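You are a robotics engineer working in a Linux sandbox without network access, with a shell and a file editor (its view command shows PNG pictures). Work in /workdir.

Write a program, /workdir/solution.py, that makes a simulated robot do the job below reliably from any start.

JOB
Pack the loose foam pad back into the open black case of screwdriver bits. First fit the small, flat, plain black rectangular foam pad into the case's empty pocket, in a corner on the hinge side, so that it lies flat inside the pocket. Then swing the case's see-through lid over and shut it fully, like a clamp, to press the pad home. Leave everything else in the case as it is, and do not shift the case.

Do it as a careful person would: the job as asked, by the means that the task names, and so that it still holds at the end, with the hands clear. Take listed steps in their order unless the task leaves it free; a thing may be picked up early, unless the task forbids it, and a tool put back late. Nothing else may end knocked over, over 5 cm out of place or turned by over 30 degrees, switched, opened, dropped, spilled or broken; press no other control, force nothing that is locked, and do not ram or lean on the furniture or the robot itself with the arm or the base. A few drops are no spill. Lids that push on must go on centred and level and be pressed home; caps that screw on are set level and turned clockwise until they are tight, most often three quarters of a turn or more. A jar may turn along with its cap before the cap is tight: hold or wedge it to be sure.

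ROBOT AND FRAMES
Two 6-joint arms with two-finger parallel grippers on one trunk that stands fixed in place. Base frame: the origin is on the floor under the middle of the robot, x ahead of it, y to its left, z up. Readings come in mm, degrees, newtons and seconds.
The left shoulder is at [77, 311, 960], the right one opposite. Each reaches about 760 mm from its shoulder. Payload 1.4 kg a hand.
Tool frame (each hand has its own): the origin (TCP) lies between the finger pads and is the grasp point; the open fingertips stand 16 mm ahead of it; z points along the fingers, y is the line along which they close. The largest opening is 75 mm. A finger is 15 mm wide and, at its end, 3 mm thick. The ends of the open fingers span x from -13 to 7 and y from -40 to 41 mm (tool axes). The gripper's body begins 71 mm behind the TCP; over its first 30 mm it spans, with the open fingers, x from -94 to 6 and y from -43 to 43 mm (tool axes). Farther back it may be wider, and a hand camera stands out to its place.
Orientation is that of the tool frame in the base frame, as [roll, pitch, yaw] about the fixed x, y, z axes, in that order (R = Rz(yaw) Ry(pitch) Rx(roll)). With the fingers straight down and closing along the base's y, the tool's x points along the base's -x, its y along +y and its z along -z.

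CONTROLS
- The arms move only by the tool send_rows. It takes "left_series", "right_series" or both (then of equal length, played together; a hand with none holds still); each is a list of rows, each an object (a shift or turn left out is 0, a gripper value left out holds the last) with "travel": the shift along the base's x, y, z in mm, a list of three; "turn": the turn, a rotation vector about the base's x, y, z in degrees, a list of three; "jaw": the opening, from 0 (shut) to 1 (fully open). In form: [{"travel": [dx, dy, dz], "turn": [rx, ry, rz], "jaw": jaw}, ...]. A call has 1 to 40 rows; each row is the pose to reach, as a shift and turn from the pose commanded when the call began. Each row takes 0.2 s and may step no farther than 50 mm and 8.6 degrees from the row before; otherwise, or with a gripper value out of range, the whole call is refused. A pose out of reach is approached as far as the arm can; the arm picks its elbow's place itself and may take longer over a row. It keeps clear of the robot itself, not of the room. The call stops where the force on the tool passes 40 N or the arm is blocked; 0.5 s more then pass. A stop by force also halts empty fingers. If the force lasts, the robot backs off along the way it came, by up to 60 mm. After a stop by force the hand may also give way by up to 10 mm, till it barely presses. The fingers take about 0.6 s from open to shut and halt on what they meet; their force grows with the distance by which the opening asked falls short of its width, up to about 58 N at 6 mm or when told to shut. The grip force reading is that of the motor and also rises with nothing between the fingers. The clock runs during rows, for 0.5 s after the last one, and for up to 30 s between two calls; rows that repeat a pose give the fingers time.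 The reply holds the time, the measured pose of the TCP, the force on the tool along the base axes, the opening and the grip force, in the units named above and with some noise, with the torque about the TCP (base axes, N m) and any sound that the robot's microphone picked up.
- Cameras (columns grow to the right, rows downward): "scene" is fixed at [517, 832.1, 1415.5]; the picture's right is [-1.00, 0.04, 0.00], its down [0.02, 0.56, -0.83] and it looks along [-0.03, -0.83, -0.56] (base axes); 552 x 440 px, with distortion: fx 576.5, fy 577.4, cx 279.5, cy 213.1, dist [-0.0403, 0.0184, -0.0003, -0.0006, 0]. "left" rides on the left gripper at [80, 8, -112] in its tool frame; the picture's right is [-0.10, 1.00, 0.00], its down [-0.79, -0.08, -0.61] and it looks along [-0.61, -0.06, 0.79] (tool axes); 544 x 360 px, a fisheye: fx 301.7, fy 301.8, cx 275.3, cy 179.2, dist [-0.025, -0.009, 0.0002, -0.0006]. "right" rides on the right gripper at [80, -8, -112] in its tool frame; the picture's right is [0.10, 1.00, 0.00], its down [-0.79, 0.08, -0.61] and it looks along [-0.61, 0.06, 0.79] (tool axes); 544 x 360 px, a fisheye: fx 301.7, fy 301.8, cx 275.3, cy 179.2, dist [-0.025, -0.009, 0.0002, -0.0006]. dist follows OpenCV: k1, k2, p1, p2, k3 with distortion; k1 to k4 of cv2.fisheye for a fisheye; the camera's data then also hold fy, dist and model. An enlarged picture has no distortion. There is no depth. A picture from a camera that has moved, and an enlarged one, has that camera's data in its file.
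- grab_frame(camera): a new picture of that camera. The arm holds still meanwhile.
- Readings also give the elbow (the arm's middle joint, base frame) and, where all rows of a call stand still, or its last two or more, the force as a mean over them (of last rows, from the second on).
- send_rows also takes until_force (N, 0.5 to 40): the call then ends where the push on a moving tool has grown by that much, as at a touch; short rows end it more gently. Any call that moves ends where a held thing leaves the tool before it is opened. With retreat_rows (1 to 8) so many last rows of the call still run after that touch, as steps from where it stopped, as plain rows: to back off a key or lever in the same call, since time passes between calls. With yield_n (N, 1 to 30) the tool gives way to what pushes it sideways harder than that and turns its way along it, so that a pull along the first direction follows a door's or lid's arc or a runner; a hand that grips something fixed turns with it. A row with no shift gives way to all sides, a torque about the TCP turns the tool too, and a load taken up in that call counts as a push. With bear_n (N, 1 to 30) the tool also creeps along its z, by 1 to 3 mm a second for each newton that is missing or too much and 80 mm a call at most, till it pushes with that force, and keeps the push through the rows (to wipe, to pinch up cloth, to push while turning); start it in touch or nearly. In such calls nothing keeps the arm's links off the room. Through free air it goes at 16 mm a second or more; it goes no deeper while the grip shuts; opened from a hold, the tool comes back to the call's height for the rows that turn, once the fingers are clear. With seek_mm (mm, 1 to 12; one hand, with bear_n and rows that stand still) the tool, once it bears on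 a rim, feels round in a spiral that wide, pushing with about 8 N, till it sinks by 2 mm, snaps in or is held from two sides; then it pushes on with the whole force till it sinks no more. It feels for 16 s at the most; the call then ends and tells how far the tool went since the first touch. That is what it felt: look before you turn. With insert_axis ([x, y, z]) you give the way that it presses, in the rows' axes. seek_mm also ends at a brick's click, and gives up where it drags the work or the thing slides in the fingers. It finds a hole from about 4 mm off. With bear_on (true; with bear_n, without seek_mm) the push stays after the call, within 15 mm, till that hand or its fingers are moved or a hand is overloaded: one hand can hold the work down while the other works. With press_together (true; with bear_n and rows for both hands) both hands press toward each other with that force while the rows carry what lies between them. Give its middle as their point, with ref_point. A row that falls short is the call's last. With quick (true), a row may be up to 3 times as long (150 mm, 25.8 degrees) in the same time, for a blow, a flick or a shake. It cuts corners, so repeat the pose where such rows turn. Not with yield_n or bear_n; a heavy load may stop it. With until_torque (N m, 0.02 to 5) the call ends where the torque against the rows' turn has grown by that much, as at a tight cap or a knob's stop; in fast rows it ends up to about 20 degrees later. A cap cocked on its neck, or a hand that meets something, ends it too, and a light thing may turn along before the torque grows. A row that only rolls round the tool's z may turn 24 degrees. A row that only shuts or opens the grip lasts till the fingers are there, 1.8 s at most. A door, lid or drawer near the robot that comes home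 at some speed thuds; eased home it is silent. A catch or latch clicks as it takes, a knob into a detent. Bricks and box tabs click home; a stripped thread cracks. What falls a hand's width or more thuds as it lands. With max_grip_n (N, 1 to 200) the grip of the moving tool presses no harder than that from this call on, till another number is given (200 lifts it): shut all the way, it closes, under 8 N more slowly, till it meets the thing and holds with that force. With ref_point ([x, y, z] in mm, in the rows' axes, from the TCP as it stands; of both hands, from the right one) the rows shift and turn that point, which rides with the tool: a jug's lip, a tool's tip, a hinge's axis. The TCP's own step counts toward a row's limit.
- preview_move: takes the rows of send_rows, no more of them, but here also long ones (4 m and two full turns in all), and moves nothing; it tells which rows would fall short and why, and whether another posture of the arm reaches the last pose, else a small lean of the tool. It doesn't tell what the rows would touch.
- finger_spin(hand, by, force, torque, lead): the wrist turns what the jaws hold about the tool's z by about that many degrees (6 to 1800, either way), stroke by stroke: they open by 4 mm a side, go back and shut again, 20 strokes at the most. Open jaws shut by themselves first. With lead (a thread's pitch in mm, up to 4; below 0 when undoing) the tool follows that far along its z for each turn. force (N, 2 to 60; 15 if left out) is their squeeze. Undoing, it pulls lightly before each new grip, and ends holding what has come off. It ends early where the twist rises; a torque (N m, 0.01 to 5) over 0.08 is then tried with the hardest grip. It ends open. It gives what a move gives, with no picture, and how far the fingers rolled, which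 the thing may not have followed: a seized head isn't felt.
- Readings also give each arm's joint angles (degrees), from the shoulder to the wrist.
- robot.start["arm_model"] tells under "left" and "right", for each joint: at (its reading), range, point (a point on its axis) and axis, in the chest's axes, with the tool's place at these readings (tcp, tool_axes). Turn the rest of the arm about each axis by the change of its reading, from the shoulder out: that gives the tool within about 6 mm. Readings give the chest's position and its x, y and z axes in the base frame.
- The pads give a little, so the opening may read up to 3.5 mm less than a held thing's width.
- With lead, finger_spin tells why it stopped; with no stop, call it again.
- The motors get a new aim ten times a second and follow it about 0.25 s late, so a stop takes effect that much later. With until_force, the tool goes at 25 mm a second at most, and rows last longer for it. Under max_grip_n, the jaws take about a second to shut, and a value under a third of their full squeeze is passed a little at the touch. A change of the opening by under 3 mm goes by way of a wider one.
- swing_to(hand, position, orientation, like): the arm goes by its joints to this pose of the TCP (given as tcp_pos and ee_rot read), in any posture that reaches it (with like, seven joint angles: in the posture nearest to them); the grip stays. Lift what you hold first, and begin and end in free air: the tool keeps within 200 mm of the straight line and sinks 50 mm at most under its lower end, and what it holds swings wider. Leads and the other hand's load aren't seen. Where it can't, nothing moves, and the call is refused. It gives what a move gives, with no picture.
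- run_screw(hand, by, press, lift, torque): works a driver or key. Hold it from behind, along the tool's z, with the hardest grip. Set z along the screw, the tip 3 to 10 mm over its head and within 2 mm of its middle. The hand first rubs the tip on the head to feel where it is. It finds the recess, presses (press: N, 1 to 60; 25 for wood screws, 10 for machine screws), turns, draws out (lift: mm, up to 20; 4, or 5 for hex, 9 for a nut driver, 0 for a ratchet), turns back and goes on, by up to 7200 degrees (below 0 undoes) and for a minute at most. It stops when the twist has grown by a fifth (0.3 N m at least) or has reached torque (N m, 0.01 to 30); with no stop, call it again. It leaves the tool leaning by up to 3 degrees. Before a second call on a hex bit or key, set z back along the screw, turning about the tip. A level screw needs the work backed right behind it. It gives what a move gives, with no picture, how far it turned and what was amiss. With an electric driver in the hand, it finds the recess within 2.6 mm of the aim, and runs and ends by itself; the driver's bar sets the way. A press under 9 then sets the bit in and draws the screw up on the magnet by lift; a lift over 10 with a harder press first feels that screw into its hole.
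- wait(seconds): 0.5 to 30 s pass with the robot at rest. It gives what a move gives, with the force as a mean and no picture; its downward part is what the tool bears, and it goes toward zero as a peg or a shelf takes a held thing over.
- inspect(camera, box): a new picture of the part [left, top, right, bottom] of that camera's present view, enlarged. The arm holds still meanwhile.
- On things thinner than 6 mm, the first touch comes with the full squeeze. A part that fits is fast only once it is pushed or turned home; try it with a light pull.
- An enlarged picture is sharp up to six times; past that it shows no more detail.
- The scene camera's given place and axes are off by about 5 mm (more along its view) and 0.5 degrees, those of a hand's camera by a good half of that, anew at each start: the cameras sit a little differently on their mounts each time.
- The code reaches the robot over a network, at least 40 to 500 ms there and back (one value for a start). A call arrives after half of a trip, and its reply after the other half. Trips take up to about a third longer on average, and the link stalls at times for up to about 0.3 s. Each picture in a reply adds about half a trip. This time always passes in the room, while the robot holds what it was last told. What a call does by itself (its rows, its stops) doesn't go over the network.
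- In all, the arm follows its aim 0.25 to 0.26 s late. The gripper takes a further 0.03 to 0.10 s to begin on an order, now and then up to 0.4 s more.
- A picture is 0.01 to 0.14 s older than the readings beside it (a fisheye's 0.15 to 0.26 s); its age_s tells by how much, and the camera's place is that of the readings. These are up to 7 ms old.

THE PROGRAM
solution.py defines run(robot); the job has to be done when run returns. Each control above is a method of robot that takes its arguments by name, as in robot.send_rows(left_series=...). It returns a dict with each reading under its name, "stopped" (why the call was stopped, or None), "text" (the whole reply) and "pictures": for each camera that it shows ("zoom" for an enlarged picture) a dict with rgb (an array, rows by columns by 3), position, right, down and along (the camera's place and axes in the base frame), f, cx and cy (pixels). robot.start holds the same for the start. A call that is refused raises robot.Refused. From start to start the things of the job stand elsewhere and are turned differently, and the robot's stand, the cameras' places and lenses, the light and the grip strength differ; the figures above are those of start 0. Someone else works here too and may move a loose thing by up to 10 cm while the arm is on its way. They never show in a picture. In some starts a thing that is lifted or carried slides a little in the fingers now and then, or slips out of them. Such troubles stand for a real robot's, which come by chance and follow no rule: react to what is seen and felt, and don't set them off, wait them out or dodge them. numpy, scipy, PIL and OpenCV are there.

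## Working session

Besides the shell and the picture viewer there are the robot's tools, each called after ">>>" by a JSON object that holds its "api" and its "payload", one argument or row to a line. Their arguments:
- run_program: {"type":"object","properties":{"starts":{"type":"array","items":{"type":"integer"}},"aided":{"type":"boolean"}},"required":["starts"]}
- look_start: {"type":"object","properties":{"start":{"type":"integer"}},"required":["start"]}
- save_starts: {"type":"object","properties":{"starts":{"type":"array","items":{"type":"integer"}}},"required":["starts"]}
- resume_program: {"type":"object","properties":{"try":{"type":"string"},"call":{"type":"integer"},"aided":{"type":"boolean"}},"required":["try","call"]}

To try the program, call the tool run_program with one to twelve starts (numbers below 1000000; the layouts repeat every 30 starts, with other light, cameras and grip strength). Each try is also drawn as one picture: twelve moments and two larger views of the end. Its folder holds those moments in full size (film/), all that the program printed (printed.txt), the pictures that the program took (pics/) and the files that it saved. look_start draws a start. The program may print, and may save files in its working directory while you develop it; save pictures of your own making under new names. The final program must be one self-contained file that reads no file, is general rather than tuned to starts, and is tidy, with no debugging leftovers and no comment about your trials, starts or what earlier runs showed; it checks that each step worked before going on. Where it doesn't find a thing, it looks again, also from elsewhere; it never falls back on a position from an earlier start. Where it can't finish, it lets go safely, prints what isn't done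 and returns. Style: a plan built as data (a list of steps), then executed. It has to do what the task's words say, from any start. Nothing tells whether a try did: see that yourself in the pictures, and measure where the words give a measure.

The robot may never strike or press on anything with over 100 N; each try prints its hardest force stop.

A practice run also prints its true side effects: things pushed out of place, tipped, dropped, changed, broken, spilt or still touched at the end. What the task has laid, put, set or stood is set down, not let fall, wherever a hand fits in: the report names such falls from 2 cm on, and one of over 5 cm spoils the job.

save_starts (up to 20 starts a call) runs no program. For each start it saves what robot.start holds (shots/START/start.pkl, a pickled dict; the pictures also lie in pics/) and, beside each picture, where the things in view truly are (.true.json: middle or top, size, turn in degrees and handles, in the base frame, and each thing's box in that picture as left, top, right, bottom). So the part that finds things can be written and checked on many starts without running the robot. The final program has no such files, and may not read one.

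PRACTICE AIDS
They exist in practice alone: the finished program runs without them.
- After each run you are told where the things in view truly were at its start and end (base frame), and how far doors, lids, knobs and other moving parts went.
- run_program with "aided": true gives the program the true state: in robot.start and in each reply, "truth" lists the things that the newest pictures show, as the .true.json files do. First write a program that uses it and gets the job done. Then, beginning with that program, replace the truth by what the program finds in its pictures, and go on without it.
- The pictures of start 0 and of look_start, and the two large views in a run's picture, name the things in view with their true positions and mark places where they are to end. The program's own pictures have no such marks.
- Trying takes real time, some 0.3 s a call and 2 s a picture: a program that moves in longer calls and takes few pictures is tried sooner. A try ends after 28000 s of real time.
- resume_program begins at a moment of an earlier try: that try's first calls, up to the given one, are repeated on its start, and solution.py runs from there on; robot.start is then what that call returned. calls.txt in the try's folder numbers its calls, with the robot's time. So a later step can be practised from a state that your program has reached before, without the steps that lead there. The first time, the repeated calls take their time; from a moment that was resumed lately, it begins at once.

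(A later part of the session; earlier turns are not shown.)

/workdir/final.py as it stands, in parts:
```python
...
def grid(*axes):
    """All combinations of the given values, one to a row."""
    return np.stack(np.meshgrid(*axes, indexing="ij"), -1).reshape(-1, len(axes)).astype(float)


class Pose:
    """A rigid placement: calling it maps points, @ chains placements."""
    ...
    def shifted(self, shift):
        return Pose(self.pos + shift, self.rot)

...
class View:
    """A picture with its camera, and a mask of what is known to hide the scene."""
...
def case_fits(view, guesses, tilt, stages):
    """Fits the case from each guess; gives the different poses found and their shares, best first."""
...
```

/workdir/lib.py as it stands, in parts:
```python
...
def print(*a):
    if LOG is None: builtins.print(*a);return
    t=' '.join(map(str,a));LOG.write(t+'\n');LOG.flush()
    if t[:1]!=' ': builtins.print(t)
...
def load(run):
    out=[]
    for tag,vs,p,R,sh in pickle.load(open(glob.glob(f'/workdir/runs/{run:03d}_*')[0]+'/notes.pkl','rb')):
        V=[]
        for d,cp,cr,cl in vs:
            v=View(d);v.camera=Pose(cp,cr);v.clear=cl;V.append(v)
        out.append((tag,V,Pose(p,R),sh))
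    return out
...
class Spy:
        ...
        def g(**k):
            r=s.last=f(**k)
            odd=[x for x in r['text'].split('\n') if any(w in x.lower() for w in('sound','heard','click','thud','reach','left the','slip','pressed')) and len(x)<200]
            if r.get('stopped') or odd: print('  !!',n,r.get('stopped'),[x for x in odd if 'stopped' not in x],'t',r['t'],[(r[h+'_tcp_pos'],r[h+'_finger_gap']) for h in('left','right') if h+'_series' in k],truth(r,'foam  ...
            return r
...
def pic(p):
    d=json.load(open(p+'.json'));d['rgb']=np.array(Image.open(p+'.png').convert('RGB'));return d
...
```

```bash
cd /workdir; cat src/j_job.py
```

```text
# ---------------------------------------------------------------- what is known

class Job:
    """The arms, and where the things were last seen."""

    def __init__(self, robot):
        self.robot = robot
        self.arms = [Arm(robot, side) for side in ("right", "left")]
        self.arm = None                 # the arm that is out of its rest
        self.case = self.pad = None     # the pad's pose is where it last lay
        self.held = None                # the pad in the tool's frame, while it is gripped
        self.lean, self.least_lean, self.direct = 0, 0, False
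        self.askew = False              # whether the pad was felt standing askew in the pocket

    def room(self, arm):
        """The clearance of the hand, and of what it holds, as a function of its pose."""
        body = hand_points(arm.gap)
        if arm is self.arm and self.held is not None:
            body = np.vstack([body, self.held(pad_corners())])
        return lambda pose: np.inf if self.case is None else clearance(pose, body, self.case)

    def go(self, target, stride=35.0):
        travel(self.arm, target, self.room(self.arm), stride)

    def rise(self, height):
        """Lifts the hand; an arm near its full stretch draws it in as well."""
        arm = self.arm
        ends = [arm.pose.shifted(height * (UP + slope * arm.inward(arm.pose))) for slope in (0, 0.2, 0.5)]
        arm.move(next((end for end in ends if arm.can_pass([end])), ends[-1]), stride=10)

    def use(self, arm):
        """Puts this arm to work and sends the other to its rest."""
        for other in self.arms:
            if other is not arm and np.linalg.norm(other.pose.pos - other.rest.pos) > 30:
                other.skew = np.eye(3)
                travel(other, other.rest, self.room(other))
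        self.arm = arm

    def sights(self):
        """Ever new looks over the table: the scene camera's, then those of each hand."""
        yield Sight(self.robot, "scene")
        self.use(None)
        yield Sight(self.robot, "scene")
        for arm in self.arms:
            self.use(arm)
            for place, lean in LOOKOUTS:
                self.go(Pose(np.multiply(place, [1, arm.outward, 1]), pointing(0, lean)))
                yield HandSight(arm)

    def search(self, spot, name):
        for sight in self.sights():
            pose = spot(sight)
            if pose is not None:
                return pose
        raise Unfinished(f"no camera shows the {name}")

    def carrying(self, x, y, z):
        """The tool's pose that brings the held pad's underside to this place of the case."""
        return pad_at(self.case, x, y, z) @ self.held.inverse()

    def tips_at(self, x, y, z):
        """The tool's pose that brings the fingertips to this place of the case."""
        return fingertips_at(self.case, [x, y, z], self.lean)

    def pad_in_case(self, tool):
        """The held pad's underside in the case's frame, for this pose of the tool."""
        return self.case.inverse() @ tool @ self.held @ Pose(-PAD_HALF[2] * UP)

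    @property
    def tip_height(self):
        return (self.case.inverse() @ self.arm.pose)(TIP_CORNER)[2]

    @property
    def overhang(self):
        """How far the held pad reaches below the fingertips."""
        return self.held.inverse()(TIP_CORNER)[2] + PAD_HALF[2]

    @property
    def gripping(self):
        return self.held is not None and abs(self.arm.gap - 2 * PAD_HALF[1]) < 4


def look_at_pad(job, pad):
    """The pad within a hand's width of this pose: seen as the hand will grip it, else from elsewhere."""
    for lean, offset in ((job.lean, PAD_VIEW), (job.lean / 2, PAD_VIEW), (job.lean / 2, FAR_PAD_VIEW)):
        view = grip_pose(pad, lean, *offset)
        if job.room(job.arm)(view) > 10 and job.arm.can_pass([view]):
            job.go(view)
            measure_mount(job.arm)
            seen = spot_pad(HandSight(job.arm), around(pad, 130), job.case)
            if FORCE_SECOND and lean == job.lean: seen = None  # dev
            if seen is not None:
                return job.arm.level(seen)
    raise Unfinished("the hand camera does not show the pad")


def track_pad(sight, pad):
    """The pad near where it is expected, against the bare table."""
    view = sight.enlarge(pad(pad_corners()), 8)
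    pad, share = fit_pose([view], pad_outline, pad, [4, 4, 4, 3, 3, 3], [6, 4, 3, 2, 1.5, 1, 0.6, 0.5])
    note("track pad", [view], pad_outline, pad, share)
    require(share > 0.7, "the pad is not where it should be")
    return pad


def measure_grip(job):
    """Measures how the pad sits in the fingers; gives the picture with the pad masked out."""
    require(job.gripping, "the fingers do not hold the pad")
    sight = HandSight(job.arm)
    pad = track_pad(sight, sight.tool @ job.held)
    job.held = sight.tool.inverse() @ pad
    sight.covers.append(pad(pad_corners()))
    error = grip_pose(Pose(), job.lean) @ job.held
    trace("grip along %.1f height %.1f cant %.1f gap %.1f force %.1f" % (error.pos[0], job.overhang, error.slant, job.arm.gap, job.arm.read("finger_force")))
    require(abs(error.pos[0]) < 6 and error.slant < 6, "the pad sits askew in the fingers")
    return sight


def measure_case(job, sight):
    """Finds the case in a hand camera's picture, near where it is thought to be."""
    case = match_case(sight, job.case, 26)
    require(case is not None, "the hand camera does not show the case")
    job.case = job.arm.level(case, job.case.heading)
    trace("case", job.case.pos, "skew", turn_vector(job.arm.skew))


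def track_case(job, least_share=CLEAR_SHARE):
    """Measures the case anew from over the pocket, and how far a held pad has slid down."""
    for reach in (4, 7, 11):
        sight = HandSight(job.arm)
        shown = job.case(grid(CASE_X, [-25, CASE_Y[1]], [0, RIM_Z]))
        if job.held is not None:
            require(job.gripping, "the pad has slipped out")
            shown = np.vstack([shown, (sight.tool @ job.held)(pad_corners())])
        views = [sight.wide, sight.enlarge(shown, 3)]
        if job.held is not None:
            if job.pad_in_case(sight.tool).pos[2] > POCKET_ENTRY[2] + 2:
                job.held = job.held @ Pose(pad_slide(views[1], sight.tool @ job.held) * UP)
            for view in views:
                view.hide((sight.tool @ job.held)(pad_corners()), 1.5)
        case, share = fit_pose(views, case_details, job.case, [reach - 1] * 3 + [2, 2, 2],
                               [*np.geomspace(reach, 0.7, 6), 0.7], CASE_MIDDLE)
        note("track case", views, case_details, case, share)
        if share > least_share:
            job.case = job.arm.level(case, job.case.heading)
            compare(job)
            return
    raise Unfinished("the hand camera has lost the case")


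def pad_slide(view, pad):
    """How far the held pad has moved up or down, by its far edge against the lid."""
    edges = pad_outline(pad.inverse()(view.camera.pos))
    edges = edges[(edges[:, 0] > 0) & (np.abs(edges[:, 1]) < 11)]
    slide = edge_offset(view, edges, pad, 5) / edges[:, 8].mean()
    trace("slide %.2f" % slide)
    return slide if abs(slide) > 0.8 else 0.0


def lid_gap(job):
    """How far the lid's front edge stands over the rim, or NaN if the lid is not down."""
    view = HandSight(job.arm).enlarge(job.case(grid(CASE_X[:1], CASE_Y, [0, RIM_Z])), 15)
    case, share = fit_pose([view], case_front, job.case, [12, 12, 4, 2, 2, 4], [14, 10, 6, 4, 2, 1],
                           (CASE_X[0], HINGE[1], 0))
    note("front", [view], case_front, case, share)
    require(share > 0.6, "the hand camera does not show the case's front")
    edge = line_edge([CASE_X[0], HINGE[1] - 38, RIM_Z], [CASE_X[0], HINGE[1] + 38, RIM_Z], UP, 0.7, 0.3)
    ray = unit(case(edge[:, :3]).mean(0) - view.camera.pos)
    gap = edge_offset(view, edge, case, 7) / np.hypot(*ray[:2])
    note("lid gap %.1f" % gap, [view], lambda eye: edge, case, share)
    job.case = job.arm.level(case, job.case.heading)
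    return gap


def lay_down(job, place):
    """Sets the held pad down on the table."""
    job.go(grip_pose(place, job.lean, up=15), stride=12)
    job.arm.move(grip_pose(place, job.lean, up=job.overhang - TIP_HEIGHT - 1), stride=4)
    job.pad = place


def let_go(job):
    """Frees the hand without dropping anything, and lifts it clear."""
    if job.gripping:
        lay_down(job, job.pad)
        job.arm.set_gap(APPROACH_GAP)
    elif job.held is not None:
        job.arm.set_gap(RELEASE_GAP)
    job.held = None
    if job.arm is not None and job.arm.pose.pos[2] < TABLE_Z + 70:
        job.rise(TABLE_Z + 80 - job.arm.pose.pos[2])


# ---------------------------------------------------------------- steps

def check_cameras(job):
    for arm in job.arms:
        measure_mount(arm)


def find_case(job):
    if job.arm is not None:
        withdraw(job)
    job.case = on_table(job.search(lambda sight: spot_case(sight, WORK_AREA), "case"), 0)


def find_pad(job):
    def spot(sight):
        case = spot_case(sight, around(job.case, 50)) if isinstance(sight, HandSight) else None
        if case is not None:
            sight.anchor(case, job.case)
        return spot_pad(sight, WORK_AREA, job.case)

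    job.pad = on_table(job.search(spot, "pad"), PAD_HALF[2])


def reach_for_pad(job):
    """Takes the hand that suits best to the pad, and follows if the pad has been moved."""
    for _ in range(4):
        arm, job.lean, pad, job.direct = choose_grip(job.arms, job.pad, job.case, job.least_lean)
        trace("grip", arm.side, job.lean, job.direct)
        job.use(arm)
        arm.set_gap(APPROACH_GAP)
        seen = look_at_pad(job, pad)
        job.pad = seen if seen.rot[:, 0] @ pad.rot[:, 0] > 0 else seen @ Pose(rot=turn(z=180))
        change = pad.offset_to(job.pad)
        if np.linalg.norm(change[:2]) < 30 and abs(change[5]) < 12:
            return
    raise Unfinished("the pad keeps moving")


def check_room(job):
    choose_grip(job.arms, job.pad, job.case, job.least_lean)


def grip_pad(job):
    """Grips the pad by its upper half, so that the lower half can enter the pocket."""
    arm, higher = job.arm, 0.0

    def aim():
        return grip_pose(job.pad, job.lean, up=higher)

    def miss(tool):
        return np.abs(tool.offset_to(aim()) / [2.5, 2, 0.8, 1.5, 1.5, 2]).max()

    arm.move(aim().shifted(18 * UP), stride=12)
    measure_mount(arm)
    for tolerance in (1.3, 1.8, 2.3):
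        arm.set_gap(APPROACH_GAP)
        for _ in range(4):
            job.pad = arm.level(track_pad(HandSight(arm), job.pad))
            if miss(arm.pose) < 1.2:
                break
            arm.settle(aim(), miss)
        job.case.pos[2] = job.pad.pos[2] - PAD_HALF[2]
        job.held = arm.pose.inverse() @ job.pad
        arm.set_gap(0)
        measure_grip(job)
        if abs(job.overhang - TIP_HEIGHT) < tolerance:
            return
        higher = np.clip(higher + 0.7 * (TIP_HEIGHT - job.overhang), -2, 2.5)
    raise Unfinished("the fingers do not take the pad at the right height")


def bring_pad(job):
    """Carries the pad low over the table to beside the case, and measures both from there."""
    require(job.gripping, "the pad has slipped out")
    job.rise(max(0, CARRY_HEIGHT - job.pad_in_case(job.arm.pose).pos[2]))
    require(job.gripping, "the pad has slipped out")
    if job.direct:
        job.go(job.carrying(*BESIDE_CASE), stride=12)
        measure_case(job, measure_grip(job))
        if not can_insert(job.arm, job.lean, job.case, ELBOW_LEAST):
            job.least_lean = min(job.lean + 1, INSERT_LEANS[-1])
        elif 2.4 < job.overhang < 8.5:
            return
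    lay_down(job, pad_at(job.case, *RELAY_PLACE))
    raise Unfinished("the pad needs another grip")


def lower_pad(job):
    """Lines the pad up over the pocket and lowers it till the fingertips are just over the rim."""
    arm = job.arm

    def offset(tool):
        return job.pad_in_case(tool).pos - POCKET_ENTRY

    def miss(tool):
        height = offset(tool)[2]
        landing = offset(tool) + height * job.case.rot.T @ arm.sinking()[0]
        return max(np.abs(landing).max() / 0.8, abs(height - LINE_UP_HEIGHT) / 2.5,
                   abs(job.pad_in_case(tool).heading) / 1.2)

    for place in ((-3, 62, CARRY_HEIGHT), (0, 0, CARRY_HEIGHT)):
        require(arm.move(job.carrying(*place), stride=8), "the hand was stopped on its way")
        track_case(job)
    for play in (2.0, 2.3, 2.6, 3.0):
        for _ in range(6):
            arm.settle(job.carrying(*POCKET_ENTRY).shifted(-LINE_UP_HEIGHT * arm.sinking()[0]), miss)
            track_case(job)
            trace("miss %.2f" % miss(arm.pose))
            if miss(arm.pose) < 1.3:
                break
        for _ in range(2):
            arm.sink(job.pad_in_case(arm.pose).pos[2] + job.overhang - TIPS_LOWEST)
            track_case(job)
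            x, y, z = offset(arm.pose)
            trace("overhang %.1f sunk" % job.overhang, offset(arm.pose))
            if z < 0.1 and max(abs(x), abs(y)) < play:
                return
        arm.sink(-LINE_UP_HEIGHT)
    raise Unfinished("the pad does not enter the pocket")


def release_pad(job):
    job.arm.set_gap(RELEASE_GAP)
    job.held = None
    job.arm.sink(-12)


def feel_height(job, spot):
    """How far down the shut fingertips get at this spot of the pocket."""
    arm = job.arm
    arm.move(job.tips_at(*spot, CARRY_HEIGHT), job.tips_at(*spot, SEATED_Z + 4), stride=4)
    if job.tip_height < RIM_Z:
        arm.sink(job.tip_height - (SEATED_Z - 5.5))
    track_case(job, COVERED_SHARE)
    height = job.tip_height
    trace("seat tips at", (job.case.inverse() @ arm.pose)(TIP_CORNER))
    arm.sink(-6)
    arm.move(job.tips_at(*spot, CARRY_HEIGHT), stride=6)
    return height


def feel_pad(job):
    """Touches the pad at two spots: its top must be down at both."""
    job.askew = False
    job.arm.move(job.tips_at(-3, 0, HOVER_HEIGHT), stride=8)
    track_case(job, COVERED_SHARE)
    job.arm.set_gap(0)
    heights = np.array([feel_height(job, spot) for spot in FEEL_SPOTS]) - SEATED_Z
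    job.arm.move(job.tips_at(-3, 0, HOVER_HEIGHT), stride=8)
    require(heights.max() > -SEATED_WITHIN, "the pad is not in the pocket")
    job.askew = np.abs(heights).max() > SEATED_WITHIN
    require(not job.askew, "the pad lies askew in the pocket")


def swing_lid(job):
    """Draws the lid over its hinge and lets it down on the near finger."""
    arm, lean = choose_lid_hand(job.arms, job.case)
    trace("lid", arm.side, lean)
    job.use(arm)
    job.go(lid_entry(job.case, lean)[0].shifted(job.case.rot @ LID_VIEW))
    arm.set_gap(MAX_GAP)
    measure_mount(arm)
    measure_case(job, HandSight(arm))
    lean = choose_lid_hand([arm], job.case)[1]
    trace("lid", arm.side, lean)
    sweep, gaps = lid_sweep(job.case, lean)
    require(arm.move(*lid_entry(job.case, lean), stride=10), "the hand was stopped at the lid")
    peek(job, "behind")
    arm.clicked = False
    require(arm.move(sweep[0], stride=4) and arm.follow(sweep, gaps), "the lid does not swing")
    peek(job, "swept")
    arm.move(sweep[-1].shifted(job.case.rot @ [-50, 0, 0]), stride=3)
    job.rise(30)


def shut_lid(job):
    """Unless the latch has clicked, presses the lid's front edge home, harder each time."""
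    arm, job.lean = job.arm, PRESS_LEAN
    forces = list(PRESS_FORCES)
    if FORCE_PRESS.pop(): arm.clicked = False  # dev
    while not arm.clicked:
        job.go(job.tips_at(*PRESS_SPOT, SHUT_Z + 40), stride=12)
        arm.set_gap(0)
        gap = lid_gap(job)
        require(not np.isnan(gap), "the lid has not come down")
        if gap < SHUT_GAP and len(forces) < len(PRESS_FORCES):
            return
        require(forces, "the lid does not shut fully")
        arm.move(job.tips_at(*PRESS_SPOT, SHUT_Z + 3 + max(gap, 0)), stride=8)
        arm.press(forces.pop(0))
        peek(job, "pressed")


def withdraw(job):
    let_go(job)
    job.use(None)


# ---------------------------------------------------------------- remedies for a fallen pad

def approach_case(job):
    """Brings a hand to beside the case, measures the case from there and shuts the fingers."""
    arm, job.lean = choose_raking_hand(job.arms, job.case)
    job.use(arm)
    job.go(job.tips_at(*BESIDE_CASE[:2], HOVER_HEIGHT))
    arm.set_gap(APPROACH_GAP)
    measure_mount(arm)
    measure_case(job, HandSight(arm))
    arm.set_gap(0)


def rake(job, x, y, height):
    """Draws the shut fingertips at this height from this spot away from the case."""
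    arm = job.arm
    job.go(job.tips_at(x, y, HOVER_HEIGHT), stride=12)
    arm.move(job.tips_at(x, y, height + 12), stride=8)
    track_case(job)
    down = job.tips_at(x, y, height)
    arm.settle(down, lambda tool: abs(tool.pos[2] - down.pos[2]), tries=3)
    trace("rake from", (job.case.inverse() @ arm.pose)(TIP_CORNER))
    arm.move(job.tips_at(x, RAKE_END, height), stride=4)
    peek(job, "raked")
    compare(job)
    arm.move(job.tips_at(x, RAKE_END - 5, HOVER_HEIGHT), stride=8)


def drag_pad_clear(job):
    """Pushes a pad that lies too near the case away; with no gap to reach into, drags its top."""
    x, y, _ = job.case.inverse()(job.pad.pos)
    approach_case(job)
    starts = [start for start in np.arange(y - 30, y + 5)
              if job.room(job.arm)(job.tips_at(x, start, DRAG_Z)) > 2]
    if starts and y < RAKE_END + 15:
        rake(job, x, starts[0], DRAG_Z)


def pinch(job, x, y, z):
    """Shuts the fingers over the pocket and lifts them; tells whether they hold the pad.

    From an off-centre start only the outer finger closes in, so that the case is not drawn along.
    """
    arm = job.arm
    job.go(job.tips_at(x, y, HOVER_HEIGHT), stride=12)
    arm.set_gap(PINCH_GAP + 2 * y)
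    for height in (SHUT_Z, z):
        track_case(job, COVERED_SHARE)
        aim = job.tips_at(x, y, height)
        arm.settle(aim, lambda tool: np.abs(tool.pos - aim.pos).max(), tries=3)
    trace("pinch at", (job.case.inverse() @ arm.pose)(TIP_CORNER))
    if y > 0:
        ys = np.linspace(y, 0, 6)[1:]
        arm.follow([job.tips_at(x, middle, z) for middle in ys], PINCH_GAP + 2 * ys)
        trace("pinch centred", (job.case.inverse() @ arm.pose)(TIP_CORNER), arm.gap)
    arm.set_gap(0)
    trace("pinch gap", arm.gap)
    arm.move(job.tips_at(x, 0, PINCHED_HEIGHT), stride=6)
    return arm.gap > PAD_HALF[2]


def lift_pad_out(job):
    """Lifts a pad that stands over the pocket's rim onto the table, and tips it over if it is on edge."""
    arm, (x, y) = job.arm, PINCHED_PLACE
    if any(pinch(job, *place) for place in PINCHES):
        z = RIM_Z if arm.gap < PAD_HALF[1] + PAD_HALF[2] else TIP_HEIGHT
        arm.move(job.tips_at(x, y, PINCHED_HEIGHT), job.tips_at(x, y, z), stride=8)
        arm.set_gap(RELEASE_GAP)
        arm.move(job.tips_at(x, y, RIM_Z), job.tips_at(x, y + TIP_OVER, RIM_Z), stride=5)
        peek(job, "pinched")
        compare(job)
        raise Unfinished("the pad had fallen on the case and is back on the table")


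def clear_rim(job):
    """Tips a pad that leans on the pocket's outer wall over, or lifts one off the pocket."""
    approach_case(job)
    if shows_leaning_pad(HandSight(job.arm).wide, job.case):
        rake(job, -3, 0, RAKE_Z)
    else:
        lift_pad_out(job)


def clear_pocket(job):
    if job.askew:
        lift_pad_out(job)


# ---------------------------------------------------------------- plan

Step = namedtuple("Step", "aim action resume_at remedy", defaults=[None])

PLAN = [
    Step("check the hand cameras", check_cameras, "check the hand cameras"),
    Step("find the case", find_case, "find the case"),
    Step("find the pad", find_pad, "feel that the pad lies flat", remedy=clear_rim),
    Step("find room to grip the pad", check_room, "feel that the pad lies flat", remedy=drag_pad_clear),
    Step("reach for the pad", reach_for_pad, "find the case"),
    Step("grip the pad", grip_pad, "find the case"),
    Step("bring the pad to the case", bring_pad, "find the case"),
    Step("lower the pad into the pocket", lower_pad, "bring the pad to the case"),
    Step("let go of the pad", release_pad, "let go of the pad"),
    Step("feel that the pad lies flat", feel_pad, "find the case", remedy=clear_pocket),
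    Step("look at the case afresh", find_case, "look at the case afresh"),
    Step("swing the lid over", swing_lid, "look at the case afresh"),
    Step("shut the lid fully", shut_lid, "look at the case afresh"),
    Step("take the hands away", withdraw, "take the hands away"),
]


def attempt(job, aim, action):
    trace("==", aim, action.__name__)
    try:
        action(job)
    except (Unfinished, job.robot.Refused) as trouble:
        print(f"{aim}: {trouble}")
        return False
    return True


def run(robot):
    """Works through the plan; a failed step gets its remedy, and work resumes where it says."""
    job = Job(robot)
    aims = [step.aim for step in PLAN]
    index = setbacks = 0
    while index < len(PLAN):
        step = PLAN[index]
        if attempt(job, step.aim, step.action):
            index += 1
        elif setbacks < MAX_SETBACKS:
            setbacks += 1
            mended = step.remedy is None or attempt(job, step.aim, step.remedy)
            index = aims.index(step.resume_at if mended else "find the case")
        else:
            attempt(job, aims[-1], withdraw)
            print("Not done:", "; ".join(aims[index:-1] or aims[-1:]))
            return
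```

```bash
cd /workdir; cut -c1-230 runs/047_start86/calls.txt
```

```text
1 0.1 s grab_frame
2 0.2 s inspect
3 0.4 s grab_frame
4 0.5 s inspect
5 0.7 s grab_frame
6 4.5 s inspect
7 5.8 s grab_frame
8 13.4 s inspect
9 15.9 s send_rows
10 16.7 s send_rows
11 19.1 s send_rows
12 23.0 s send_rows
13 23.1 s grab_frame
14 23.2 s inspect
15 23.4 s grab_frame
16 25.3 s inspect
17 27.2 s send_rows
18 27.3 s grab_frame
19 27.4 s inspect
20 28.3 s send_rows
21 29.1 s send_rows
22 29.2 s grab_frame
23 29.3 s inspect
24 30.8 s send_rows
25 31.8 s send_rows
26 32.8 s send_rows
27 33.8 s send_rows
28 33.9 s grab_frame
29 34.0 s inspect
30 34.9 s send_rows
31 37.4 s send_rows
32 37.4 s grab_frame
33 37.5 s inspect
34 38.4 s send_rows
35 39.8 s send_rows
36 39.9 s grab_frame
37 40.0 s inspect
38 41.1 s send_rows
39 42.1 s send_rows
40 43.1 s send_rows
41 44.1 s send_rows
42 45.1 s send_rows
43 45.1 s grab_frame
44 45.3 s inspect
45 46.2 s send_rows
46 48.9 s send_rows
47 49.0 s grab_frame
48 49.1 s inspect
49 50.8 s send_rows
50 54.5 s send_rows
51 54.5 s grab_frame
52 54.7 s inspect
53 57.5 s inspect
54 60.3 s send_rows
55 60.4 s grab_frame
56 60.5 s inspect
57 63.4 s send_rows
58 63.4 s grab_frame
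59 63.6 s inspect
60 65.0 s send_rows
61 65.1 s grab_frame
62 65.2 s inspect
63 67.6 s send_rows
64 67.7 s grab_frame
65 67.8 s inspect
66 68.8 s send_rows
67 69.8 s send_rows
68 72.4 s send_rows
69 73.6 s send_rows
70 73.7 s grab_frame
71 73.8 s inspect
72 74.1 s grab_frame
73 74.2 s inspect
74 74.4 s grab_frame
75 74.5 s inspect
76 75.5 s send_rows
77 78.1 s send_rows
78 80.9 s send_rows
79 83.1 s send_rows
80 83.1 s grab_frame
81 83.3 s inspect
82 85.3 s send_rows
83 86.7 s send_rows
84 89.1 s send_rows
85 91.0 s send_rows
86 91.1 s grab_frame
87 91.2 s inspect
88 93.1 s send_rows
89 94.5 s send_rows
90 95.7 s send_rows
91 96.9 s send_rows
92 100.2 s send_rows
93 100.2 s grab_frame
94 102.9 s inspect
95 107.9 s send_rows
96 108.7 s send_rows
97 109.9 s send_rows
98 110.0 s grab_frame
99 110.1 s inspect
100 110.3 s grab_frame
101 112.3 s inspect
102 117.0 s send_rows
103 118.5 s send_rows
104 127.3 s send_rows
105 129.1 s send_rows
106 133.3 s send_rows
107 134.9 s send_rows
108 139.5 s send_rows
```

View /workdir/runs/047_start86/film.png

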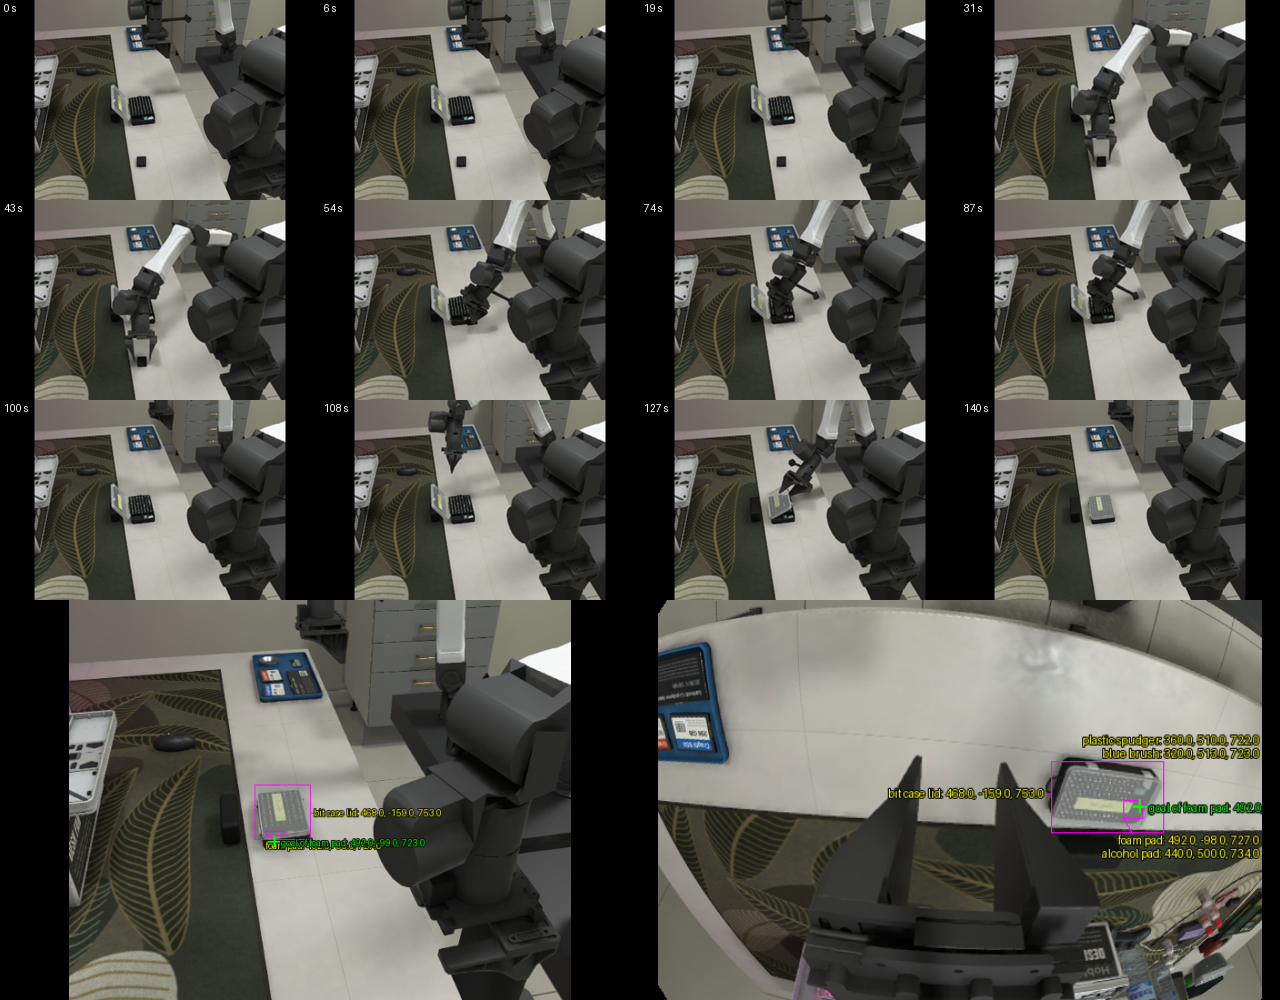

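```bash
cd /workdir; cat > t52.py <<'E'
from lib import *
d='runs/047_start86/pics/'
for n in (6,109):
    v=View(pic(d+'%03d_zoom'%n));g=Pose([492,-92,720])
    steps=np.arange(-1,2)*8
    fits=case_fits(v,[g.shifted(s) for s in grid(steps,steps,[0])],.7,[(case_outline,[14,10,7,5,3]),(case_details,[4,3,2,1.5,1])])
    p,s=fits[0];ray=p.pos-v.camera.pos
    print(n,p.pos,'on table',v.camera.pos+ray*(720-v.camera.pos[2])/ray[2],round(p.heading,1),round(s,2))
st=None
for n in (60,61,65,68,71,75,82,84,86,93,100):
    v=View(pic(d+'%03d_zoom'%n))
    if st is None:
        steps=np.arange(-2,3)*10
        st=case_fits(v,[Pose([492,-92,720]).shifted(s) for s in grid(steps,steps,[0,-10,10])],4,[(case_outline,[14,10,7,5,3]),(case_details,[4,3,2,1.5,1])])[0][0]
    steps=np.arange(-1,2)*5
    p,s=case_fits(v,[st.shifted(s) for s in grid(steps,steps,steps)],4,[(case_details,[5,4,3,2,1.5,1])])[0]
    print(n,p.pos,round(s,2))
E
python t52.py; ls runs/047_start86/film; cat src/i_route.py
```

```text
6 [490.93 -99.45 715.51] on table [491.25 -94.14 720.  ] 0.0 0.84
109 [ 490.5  -108.17  715.55] on table [ 490.82 -102.85  720.  ] -0.1 0.8
60 [503.05 -68.55 712.93] 0.16
61 [494.88 -75.4  721.79] 0.43
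65 [501.06 -75.54 720.7 ] 0.43
68 [502.83 -60.57 716.97] 0.3
71 [501.76 -77.69 720.76] 0.3
75 [502.6  -75.57 721.21] 0.37
82 [509.6  -60.85 712.18] 0.33
84 [503.97 -61.2  714.43] 0.32
86 [508.17 -60.97 712.63] 0.32
93 [503.63 -50.15 712.19] 0.46
100 [492.99 -61.87 727.7 ] 0.54
00_0s.png
01_6s.png
02_19s.png
03_31s.png
04_43s.png
05_54s.png
06_74s.png
07_87s.png
08_100s.png
09_108s.png
10_127s.png
11_140s.png
# ---------------------------------------------------------------- routes

def hand_points(gap):
    """Points spread over the fingers, the palm, the wrist and the hand camera."""
    points = [grid(np.linspace(-94, 8, 6), np.linspace(-45, 45, 5), [-71, -100]),
              grid([-80, -44, -8], [-36, 0, 36], [-130, -165, -200]),
              grid([20, 40, 62, 98], [-24, 0, 24], [-96, -130])]
    for side in (-1, 1):
        for part in (0, 1):
            corners = finger_corners(gap, side, part)
            points.append((corners[:, None] + corners[None]).reshape(-1, 3) / 2)
    return np.vstack(points)


def clearance(tool, body, case):
    """How far the tool's body keeps from the case, its lid (open or shut) and the prop behind it."""
    points = (case.inverse() @ tool)(body)
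    boxes = [(points, (CASE_X[0], CASE_Y[0] - 20, 0), (CASE_X[1], CASE_Y[1], SHUT_Z)),
             (points, *LID_PROP),
             (lid_pose(LID_OPEN).inverse()(points), (-LID_LENGTH - 3, -80, -8), (0, 80, LID_DEPTH))]
    return min(np.linalg.norm(p - np.clip(p, low, high), axis=1).min() for p, low, high in boxes)


def grip_pose(pad, lean, back=0.0, up=0.0):
    """The tool's pose for holding the pad by its upper half, or back and up from there."""
    return fingertips_at(pad, [GRIP_X - back, 0, TIP_HEIGHT - PAD_HALF[2] + up], lean)


def fingertips_at(frame, place, lean):
    """The tool's pose that has the fingertips' lowest corners at this place of the frame."""
    rot = pointing(0, lean)
    return frame @ Pose(place - rot @ TIP_CORNER, rot)


def pad_at(case, x, y, z):
    """The pad, lined up with the case, with the middle of its underside at this place."""
    return case @ Pose([x, y, z + PAD_HALF[2]])


def can_pick(arm, pad, lean, case, bend=ELBOW_STEADY):
    poses = [grip_pose(pad, lean, *offset) for offset in (PAD_VIEW, (0, 30), (0, 0))]
    hand = hand_points(APPROACH_GAP)
    return all(clearance(pose, hand, case) > 10 for pose in poses) and arm.reaches(poses, bend)


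def can_insert(arm, lean, case, bend):
    places = (BESIDE_CASE, (0, 0, RIM_Z))
    return arm.reaches([grip_pose(pad_at(case, *place), lean) for place in places], bend)


def pocket_hands(arms, case):
    """The arms and leans that reach the pocket, the steadiest first; a wobbly one only in need."""
    choices, able = [(arm, lean) for lean in INSERT_LEANS for arm in arms], []
    for bend in INSERT_BENDS:
        able += [choice for choice in choices if choice not in able and can_insert(*choice, case, bend)]
    return able or [choice for choice in choices if can_insert(*choice, case, ELBOW_LEAST)]


def relay_hands(arms, case):
    """The arms and leans that can lay the pad down beside the case."""
    return ((arm, lean) for lean in RELAY_LEANS for arm in arms
            if can_pick(arm, pad_at(case, *RELAY_PLACE), lean, case))


def choose_grip(arms, pad, case, least_lean):
    """Arm, lean and pad pose for picking, and whether that arm can go on to the pocket."""
    for direct, bend in ((True, ELBOW_STEADY), (False, ELBOW_STEADY), (False, ELBOW_LEAST - 6)):
        for arm, lean in (pocket_hands if direct else relay_hands)(arms, case):
            for turned in (pad, pad @ Pose(rot=turn(z=180))):
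                if (lean >= least_lean or not direct) and can_pick(arm, turned, lean, case, bend):
                    return arm, lean, turned, direct
    raise Unfinished("neither hand can grip the pad where it lies")


def choose_raking_hand(arms, case):
    """An arm and lean that reach the pocket, and if possible the table beside it too."""
    hands = pocket_hands(arms, case)
    require(hands, "neither hand can reach the pocket")
    return max(hands, key=lambda hand: hand[0].reaches([fingertips_at(case, [0, RAKE_END, 0], hand[1])]))


def lid_grasp(case, angle, lean, gap=MAX_GAP, overlap=LID_OVERLAP, behind=0.0):
    """The tool astride the lid's free edge, the far finger against its outer corner."""
    corner = lid_pose(angle)([-LID_LENGTH, LID_GRASP_Y - HINGE[1], LID_DEPTH])
    rot = turn(y=-lean) @ pointing(90, 22)
    touch = [0, np.sign(rot[0, 1]) * (gap / 2 - behind), TIP_CORNER[2] - overlap]
    return case @ Pose(corner - rot @ touch, rot)


def lid_entry(case, lean):
    """Poses over the open lid's edge, and then astride it without touching."""
    return [lid_grasp(case, LID_OPEN, lean, overlap=overlap, behind=LID_ROOM)
            for overlap in (-25, LID_OVERLAP - 3)]


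def lid_sweep(case, lean):
    """Poses and openings that draw the lid over, then let it down on the near finger."""
    angles = np.arange(LID_OPEN, LID_LEFT_AT - 1, -2.0)
    gaps = np.interp(angles, [72, 96], [LID_CRADLE_GAP, MAX_GAP])
    return [lid_grasp(case, angle, np.clip(90 - angle, lean, 50), gap)
            for angle, gap in zip(angles, gaps)], gaps


def choose_lid_hand(arms, case):
    """The arm and the least lean with which the lid can be swung."""
    for bend in LID_BENDS:
        for arm in arms:
            for lean in LID_LEANS:
                if arm.reaches(lid_entry(case, lean) + lid_sweep(case, lean)[0], bend):
                    return arm, lean
    raise Unfinished("neither hand can reach the lid")


def travel(arm, target, room, stride=35.0):
    """Takes the lowest way to the target that is in reach and has room(pose) enough."""
    start = arm.pose
    least = min(20, room(start), room(target)) - 3
    for lift, pull in grid([0, 20, 40, 80, 130], [0, 40, 90]):
        stops = [pose.shifted(UP * np.clip(TABLE_Z + 200 - pose.pos[2], 0, lift) + pull * arm.inward(pose))
                 for pose in (start, target) if lift or pull]
        poses = [start]
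        for stop in stops + [target]:
            poses += poses[-1].way_to(stop, stride)
        if all(room(pose) > least for pose in poses) and arm.can_pass(poses[1:]):
            trace("travel", arm.side, lift, pull, len(poses))
            if not arm.follow(poses[1:] + [target]):
                raise Unfinished(f"the {arm.side} arm was stopped ({arm.reply['stopped']})")
            return
    raise Unfinished(f"the {arm.side} arm finds no clear way to {np.round(target.pos)}")
```

```bash
cd /workdir; cat src/a_head.py; cat src/g_arm.py
```

```text
"""Pack the foam pad into the bit case and shut the lid.

Units are mm, degrees and newtons. The case's frame has its origin on the table under the
middle of the empty pocket, x toward the hinge, y away from the bits and z up. A lean tips
the fingers from straight down toward the way they face.
"""
from collections import namedtuple

import cv2
import numpy as np
from scipy.ndimage import map_coordinates
from scipy.spatial.transform import Rotation

UP = np.array([0.0, 0.0, 1.0])

# The table, in the base frame.
TABLE_Z = 720.0
WORK_AREA = ((250.0, 720.0), (-330.0, 430.0))

# The pad.
PAD_HALF, PAD_ROUNDING = np.array([19.5, 15.5, 4.5]), 2.0

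# The case, its lid and the prop that the open lid leans on, in the case's frame.
CASE_X, CASE_Y, CASE_CORNER = (-70.0, 25.0), (-140.0, 20.0), 11.5
CASE_MIDDLE = (-22.5, -30.0, 15.0)
RIM_Z, WALL, BEVEL = 22.0, 3.0, 1.0
CROSS_DIVIDER_X, LONG_DIVIDER_Y, DIVIDER_Z = (-24.5, -20.5), (-20.7, -17.3), 21.5
LABEL_X, LABEL_Y, LABEL_Z = (-39.5, -27.2), (-11.3, 11.0), 12.5
POCKET_ENTRY = np.array([-0.35, 0.15, 21.3])    # the pad's underside, once it is just inside
HINGE = np.array([27.0, -60.0, 22.0])
LID_LENGTH, LID_DEPTH, LID_OPEN = 97.0, 14.0, 124.0
SHUT_Z = RIM_Z + LID_DEPTH
LID_PROP = ((62.0, -118.0, 0.0), (104.0, -2.0, 55.0))

# The hand, in the tool's frame. A finger's section is its z, its x span and its y span.
FINGER_SECTIONS = ((16.0, (-3.5, 6.5), (0.0, 2.8)),
                   (-11.0, (-29.0, 7.0), (0.5, 7.5)),
                   (-60.0, (-65.0, 8.0), (1.0, 28.0)))
TIP_CORNER = np.array([6.5, 0.0, 16.0])
PALM = ((-94.0, 8.0), (-52.0, 52.0), (-105.0, -58.0))
MAX_GAP, MAX_ROWS = 75.0, 40

# The arms. Places are those of the left hand; the right one mirrors them.
JOINT_DRAG = np.array([0.18, 0.75, 0.25, 0.32, 0.32, 0.25])     # friction's lag, joint by joint
JOINT_MARGIN = 4.0
ELBOW, ELBOW_STEADY, ELBOW_LEAST = 2, 44.0, 34.0                # its index, and bends to keep
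REST_PLACE = (300.0, 400.0, 985.0)
LOOKOUTS = (((320.0, 200.0, 900.0), 0.0), ((400.0, 60.0, 900.0), 15.0))     # place and lean

# Gripping the pad.
PAD_VIEW, FAR_PAD_VIEW = (35.0, 55.0), (75.0, 85.0)     # how far back and up the hand looks from
GRIP_X, TIP_HEIGHT = -2.5, 5.0          # the fingertips: along the pad, and over its underside
APPROACH_GAP, RELEASE_GAP, GRIP_FORCE = 48.0, 34.5, 10.0

# Carrying it and putting it in, in the case's frame.
CARRY_HEIGHT, HOVER_HEIGHT = 34.0, 45.0
BESIDE_CASE = (-50.0, 70.0, CARRY_HEIGHT)
RELAY_PLACE = (-60.0, 90.0, 0.0)        # where it is laid down for another grip
INSERT_LEANS, RELAY_LEANS = (20, 23, 26, 29, 32, 35, 38), (20, 14, 26, 8, 32, 38)
INSERT_BENDS = (72.0, 62.0, 52.0)
LINE_UP_HEIGHT = 5.4                    # over the pocket's entry
TIPS_LOWEST = 23.7                      # the fingertips stop just over the rim
CLEAR_SHARE, COVERED_SHARE = 0.65, 0.52     # of the case's edges, if the pad may cover some
FEEL_SPOTS, SEATED_Z, SEATED_WITHIN = ((-8.0, -4.0), (-3.0, 4.0)), 13.5, 2.0

# Getting a fallen pad back, in the case's frame.
RAKE_Z, DRAG_Z, RAKE_END = 26.0, 4.0, 65.0
PINCH_GAP = 36.0
PINCHES = ((-8.0, 9.0, 27.5), (-22.0, 0.0, 25.0), (9.0, 0.0, 25.0))     # the fingertips' places
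PINCHED_PLACE, PINCHED_HEIGHT, TIP_OVER = (-58.0, 68.0), 56.0, 28.0

# Shutting the lid, in the case's frame.
LID_VIEW = (-60.0, -12.0, 40.0)         # from over its free edge to where the hand looks from
LID_GRASP_Y, LID_OVERLAP, LID_ROOM = -75.0, 22.0, 12.0
LID_CRADLE_GAP, LID_LEFT_AT = 36.0, 34.0    # the opening, and the lid's angle, when it is let down
LID_LEANS, LID_BENDS = (8, 12, 16, 20, 24, 27, 30), (52.0, ELBOW_STEADY, ELBOW_LEAST)
PRESS_SPOT, PRESS_LEAN, PRESS_FORCES = (-57.0, -60.0), 25.0, (6.0, 14.0, 25.0)
SHUT_GAP = 4.0

MAX_SETBACKS = 16


class Unfinished(Exception):
    """A step could not be completed."""


def require(condition, trouble):
    if not condition:
        raise Unfinished(trouble)


# ---------------------------------------------------------------- arms

def pointing(heading, lean):
    """Fingers down, tipped toward the heading by the lean, and closing across the heading."""
    return turn(z=heading) @ turn(y=-lean) @ np.diag([-1.0, 1.0, -1.0])


class Chain:
    """The kinematics of one arm."""

    def __init__(self, start, side):
        model = start["arm_model"][side]
        self.used = np.linalg.norm(model["axis"], axis=1) > 0
        self.home, self.limits, self.points, axes = (
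            np.array(model[key], float)[self.used] for key in ("at", "range", "point", "axis"))
        self.axes = unit(axes)
        self.points += start["chest position"]
        self.tool = Pose(np.add(model["tcp"], start["chest position"]),
                         Rotation.from_matrix(np.transpose(model["tool_axes"])).as_matrix())

    def links(self, joints):
        """The tool's pose, and each joint's point and axis."""
        link, points, axes = Pose(), [], []
        for point, axis, angle in zip(self.points, self.axes, joints - self.home):
            points.append(link(point))
            axes.append(link.rot @ axis)
            rot = turn_by(axis * angle)
            link = link @ Pose(point - rot @ point, rot)
        return link @ self.tool, np.array(points), np.array(axes)

    def solve(self, target, joints=None, margin=0.5):
        """Joint angles for the pose that keep this far from their limits, or None."""
        joints = self.home if joints is None else joints
        low, high = self.limits.T + [[margin], [-margin]]
        weights = np.array([1, 1, 1, 3, 3, 3])
        misses = [np.inf] * 4
        while len(misses) < 60:
            tool, points, axes = self.links(joints)
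            error = tool.offset_to(target) * weights
            misses.append(np.linalg.norm(error))
            if misses[-1] < 0.02:
                return joints
            if misses[-1] > 0.9 * misses[-5]:
                break
            jac = np.hstack([np.radians(np.cross(axes, tool.pos - points)), axes]) * weights
            step = np.linalg.solve(jac @ jac.T + 0.005 * np.eye(len(joints)), jac @ error)
            joints = np.clip(joints + step * min(1, 20 / np.abs(step).max()), low, high)
        return None


class Arm:
    """One arm with its hand camera.

    Poses are those of the real tool: the readings, turned by the tilt error that the camera
    last showed. Each joint is led by the angle that its friction holds it back.
    """

    def __init__(self, robot, side):
        self.robot, self.side = robot, side
        self.chain = Chain(robot.start, side)
        self.reply = robot.start
        self.skew = np.eye(3)
        self.stated_mount = self.pose.inverse() @ View(robot.start["pictures"][side]).camera
        self.mount, self.mount_share = self.stated_mount, 0.0
        self.drag = JOINT_DRAG
        self.bias = np.zeros(len(self.drag))
        self.command, self.command_known = self.stated_pose, True
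        self.clicked = False
        self.outward = 1 if side == "left" else -1
        self.rest = Pose(np.multiply(REST_PLACE, [1, self.outward, 1]), pointing(0, 0))

    def read(self, name):
        return np.array(self.reply[f"{self.side}_{name}"], float)

    @property
    def stated_pose(self):
        return Pose(self.read("tcp_pos"), turn(*self.read("ee_rot")))

    @property
    def pose(self):
        return Pose(self.stated_pose.pos, self.skew @ self.stated_pose.rot)

    @property
    def joints(self):
        stated = self.read("joint angles")[self.chain.used]
        solved = self.chain.solve(self.stated_pose, stated, -5)
        return stated if solved is None else solved

    @property
    def gap(self):
        return float(self.read("finger_gap"))

    def inward(self, pose):
        """The level direction from this pose toward the shoulder."""
        return unit((self.chain.points[1] - pose.pos) * [1, 1, 0])

    def solve(self, pose, joints=None, margin=0.5):
        return self.chain.solve(Pose(pose.pos, self.skew.T @ pose.rot), joints, margin)

    def reaches(self, poses, bend=ELBOW_STEADY, margin=JOINT_MARGIN):
        """Whether the poses can be taken one after another, with the elbow bent this much.

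        Near its full stretch the arm wobbles.
        """
        joints = None
        for pose in poses:
            joints = self.solve(pose, joints, margin)
            if joints is None or joints[ELBOW] < bend:
                return False
        return True

    def can_pass(self, poses):
        """Whether the poses can be gone through, if need be with the arm nearly stretched."""
        return self.reaches(poses, min(ELBOW_LEAST, self.joints[ELBOW]) - 8, 1.0)

    def send(self, rows, **options):
        self.reply = self.robot.send_rows(**{f"{self.side}_series": rows}, **options)
        self.clicked |= "click" in self.reply["text"]

    def drive(self, path, gaps=None, **options):
        """Takes the joints along the path; tells whether that went without a stop."""
        anchor = self.joints
        sense, aims = np.zeros(len(anchor)), []
        for joints in path:
            turned = np.abs(joints - anchor) > 0.05
            sense = np.where(turned, np.sign(joints - anchor), sense)
            anchor = np.where(turned, joints, anchor)
            aims.append(self.chain.links(joints + self.bias + sense * self.drag)[0])
        lead_in = self.command.way_to(aims[0], 48, 8.4)[:-1]
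        aims = lead_in + aims
        for first in range(0, len(aims), MAX_ROWS):
            rows = []
            for k, aim in enumerate(aims[first:first + MAX_ROWS], first - len(lead_in)):
                offset = self.command.offset_to(aim)
                rows.append({"travel": offset[:3].tolist(), "turn": offset[3:].tolist()})
                if gaps is not None and k >= 0:
                    rows[-1]["jaw"] = float(gaps[k] / MAX_GAP)
            self.send(rows, **options)
            if self.reply["stopped"] or "out of reach" in self.reply["text"]:
                self.command, self.command_known = self.stated_pose, False
                return False
            self.command = self.command.moved(offset)
        if not self.command_known and np.count_nonzero(sense) > 3:
            trace("resync", self.command.offset_to(self.chain.links(self.joints + self.bias + sense * self.drag)[0]))
            self.command = self.chain.links(self.joints + self.bias + sense * self.drag)[0]
            self.command_known = True
        short = np.clip(path[-1] - self.joints, -0.3, 0.3)
        self.bias = np.clip(self.bias + 0.25 * short * np.abs(sense), -0.8, 0.8)
        self.drag = np.clip(self.drag + 0.15 * short * sense, 0.5 * JOINT_DRAG, 1.5 * JOINT_DRAG)
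        return True

    def follow(self, poses, gaps=None, **options):
        path = [self.joints]
        for pose in poses:
            path.append(self.solve(pose, path[-1]))
            if path[-1] is None:
                raise Unfinished(f"the {self.side} arm cannot reach {np.round(pose.pos)}")
        return self.drive(path[1:], gaps, **options)

    def move(self, *targets, stride=25.0, **options):
        """Goes straight from target to target, by about the stride in each row."""
        poses = [self.pose]
        for target in targets:
            poses += poses[-1].way_to(target, stride)
        return self.follow(poses[1:] + poses[-1:], **options)

    def settle(self, target, miss, tries=8):
        """Goes to the target, again and again till miss(pose) is under 1; tells whether it is."""
        for _ in range(tries):
            if miss(self.pose) < 1 or not self.move(target, stride=6):
                break
            trace("settle", self.pose.offset_to(target))
        return miss(self.pose) < 1

    def sinking(self):
        """The tool's shift for each mm that it sinks when only the shoulder turns, and that turn."""
        tool, points, axes = self.chain.links(self.joints)
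        rate = np.radians(np.cross(axes[1], tool.pos - points[1]))
        return rate / -rate[2], np.eye(len(axes))[1] / -rate[2]

    def sink(self, depth):
        """Lowers the tool by the shoulder alone, so that no other joint can stick or jump."""
        joints, step = self.joints, self.sinking()[1]
        depths = np.linspace(0, depth, int(abs(depth) / 1.5) + 2)[1:]
        return self.drive([joints + step * d for d in [*depths, depth]])

    def press(self, force):
        """Bears straight down on what the fingertips touch, and lifts off."""
        self.send([{}] * 12, bear_n=force, insert_axis=[0, 0, -1])
        self.send([{"travel": [0, 0, 10 * k]} for k in range(1, 10)])
        self.command, self.command_known = self.stated_pose, False

    def set_gap(self, gap):
        """Works the fingers, with the joints' lead taken off so that the arm stays put."""
        j0 = self.joints  # dev
        self.drive([self.joints])
        trace("lead off", self.joints - j0, "bias", self.bias, "drag", self.drag)
        self.send([{"jaw": float(gap / MAX_GAP)}], max_grip_n=GRIP_FORCE)

    def level(self, thing, heading=None):
        """Corrects the turn error by a thing known to lie level; gives its corrected pose."""
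        change = turn(z=thing.heading if heading is None else heading) @ thing.rot.T
        pivot = self.pose.pos
        self.skew = change @ self.skew
        return Pose(pivot + change @ (thing.pos - pivot), change @ thing.rot)
```

```bash
cd /workdir; python - <<'E'
from PIL import Image, ImageDraw
d='runs/047_start86/pics/'
names=['060_zoom','065_zoom','068_zoom','071_zoom','075_zoom','082_zoom','086_zoom','093_zoom','100_zoom']
W,H=520,400
im=Image.new('RGB',(W*3,H*3))
for i,n in enumerate(names):
    a=Image.open(d+n+'.png').convert('RGB'); a.thumbnail((W,H))
    a=a.point(lambda v:int(255*(v/255)**0.6))
    im.paste(a,((i%3)*W,(i//3)*H)); ImageDraw.Draw(im).text(((i%3)*W+4,(i//3)*H+4),n,fill=(255,255,0))
im.save('pics/a.png')
E
for n in 059 064 067 070 074 081 083 092 099; do python -c "
import json;j=json.load(open('runs/047_start86/pics/${n}_right.json'));print('$n',j.get('position'),j.get('along'))"; done
```

```text
059 [301.5, -39.1, 820.1] [0.9676, 0.0745, -0.2412]
064 [345.0, -26.8, 810.6] [0.9769, 0.0354, -0.2108]
067 [351.8, -91.0, 812.3] [0.9771, 0.0305, -0.2106]
070 [353.0, -90.2, 803.1] [0.9765, 0.0334, -0.2131]
074 [350.2, -92.2, 796.7] [0.9728, 0.0303, -0.2294]
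081 [351.1, -92.7, 818.8] [0.9723, 0.0373, -0.2305]
083 [351.1, -92.7, 818.8] [0.9723, 0.0373, -0.2305]
092 [347.4, -105.1, 790.5] [0.9641, 0.0328, -0.2635]
099 [350.6, -97.3, 787.3] [0.9706, 0.0246, -0.2394]
```

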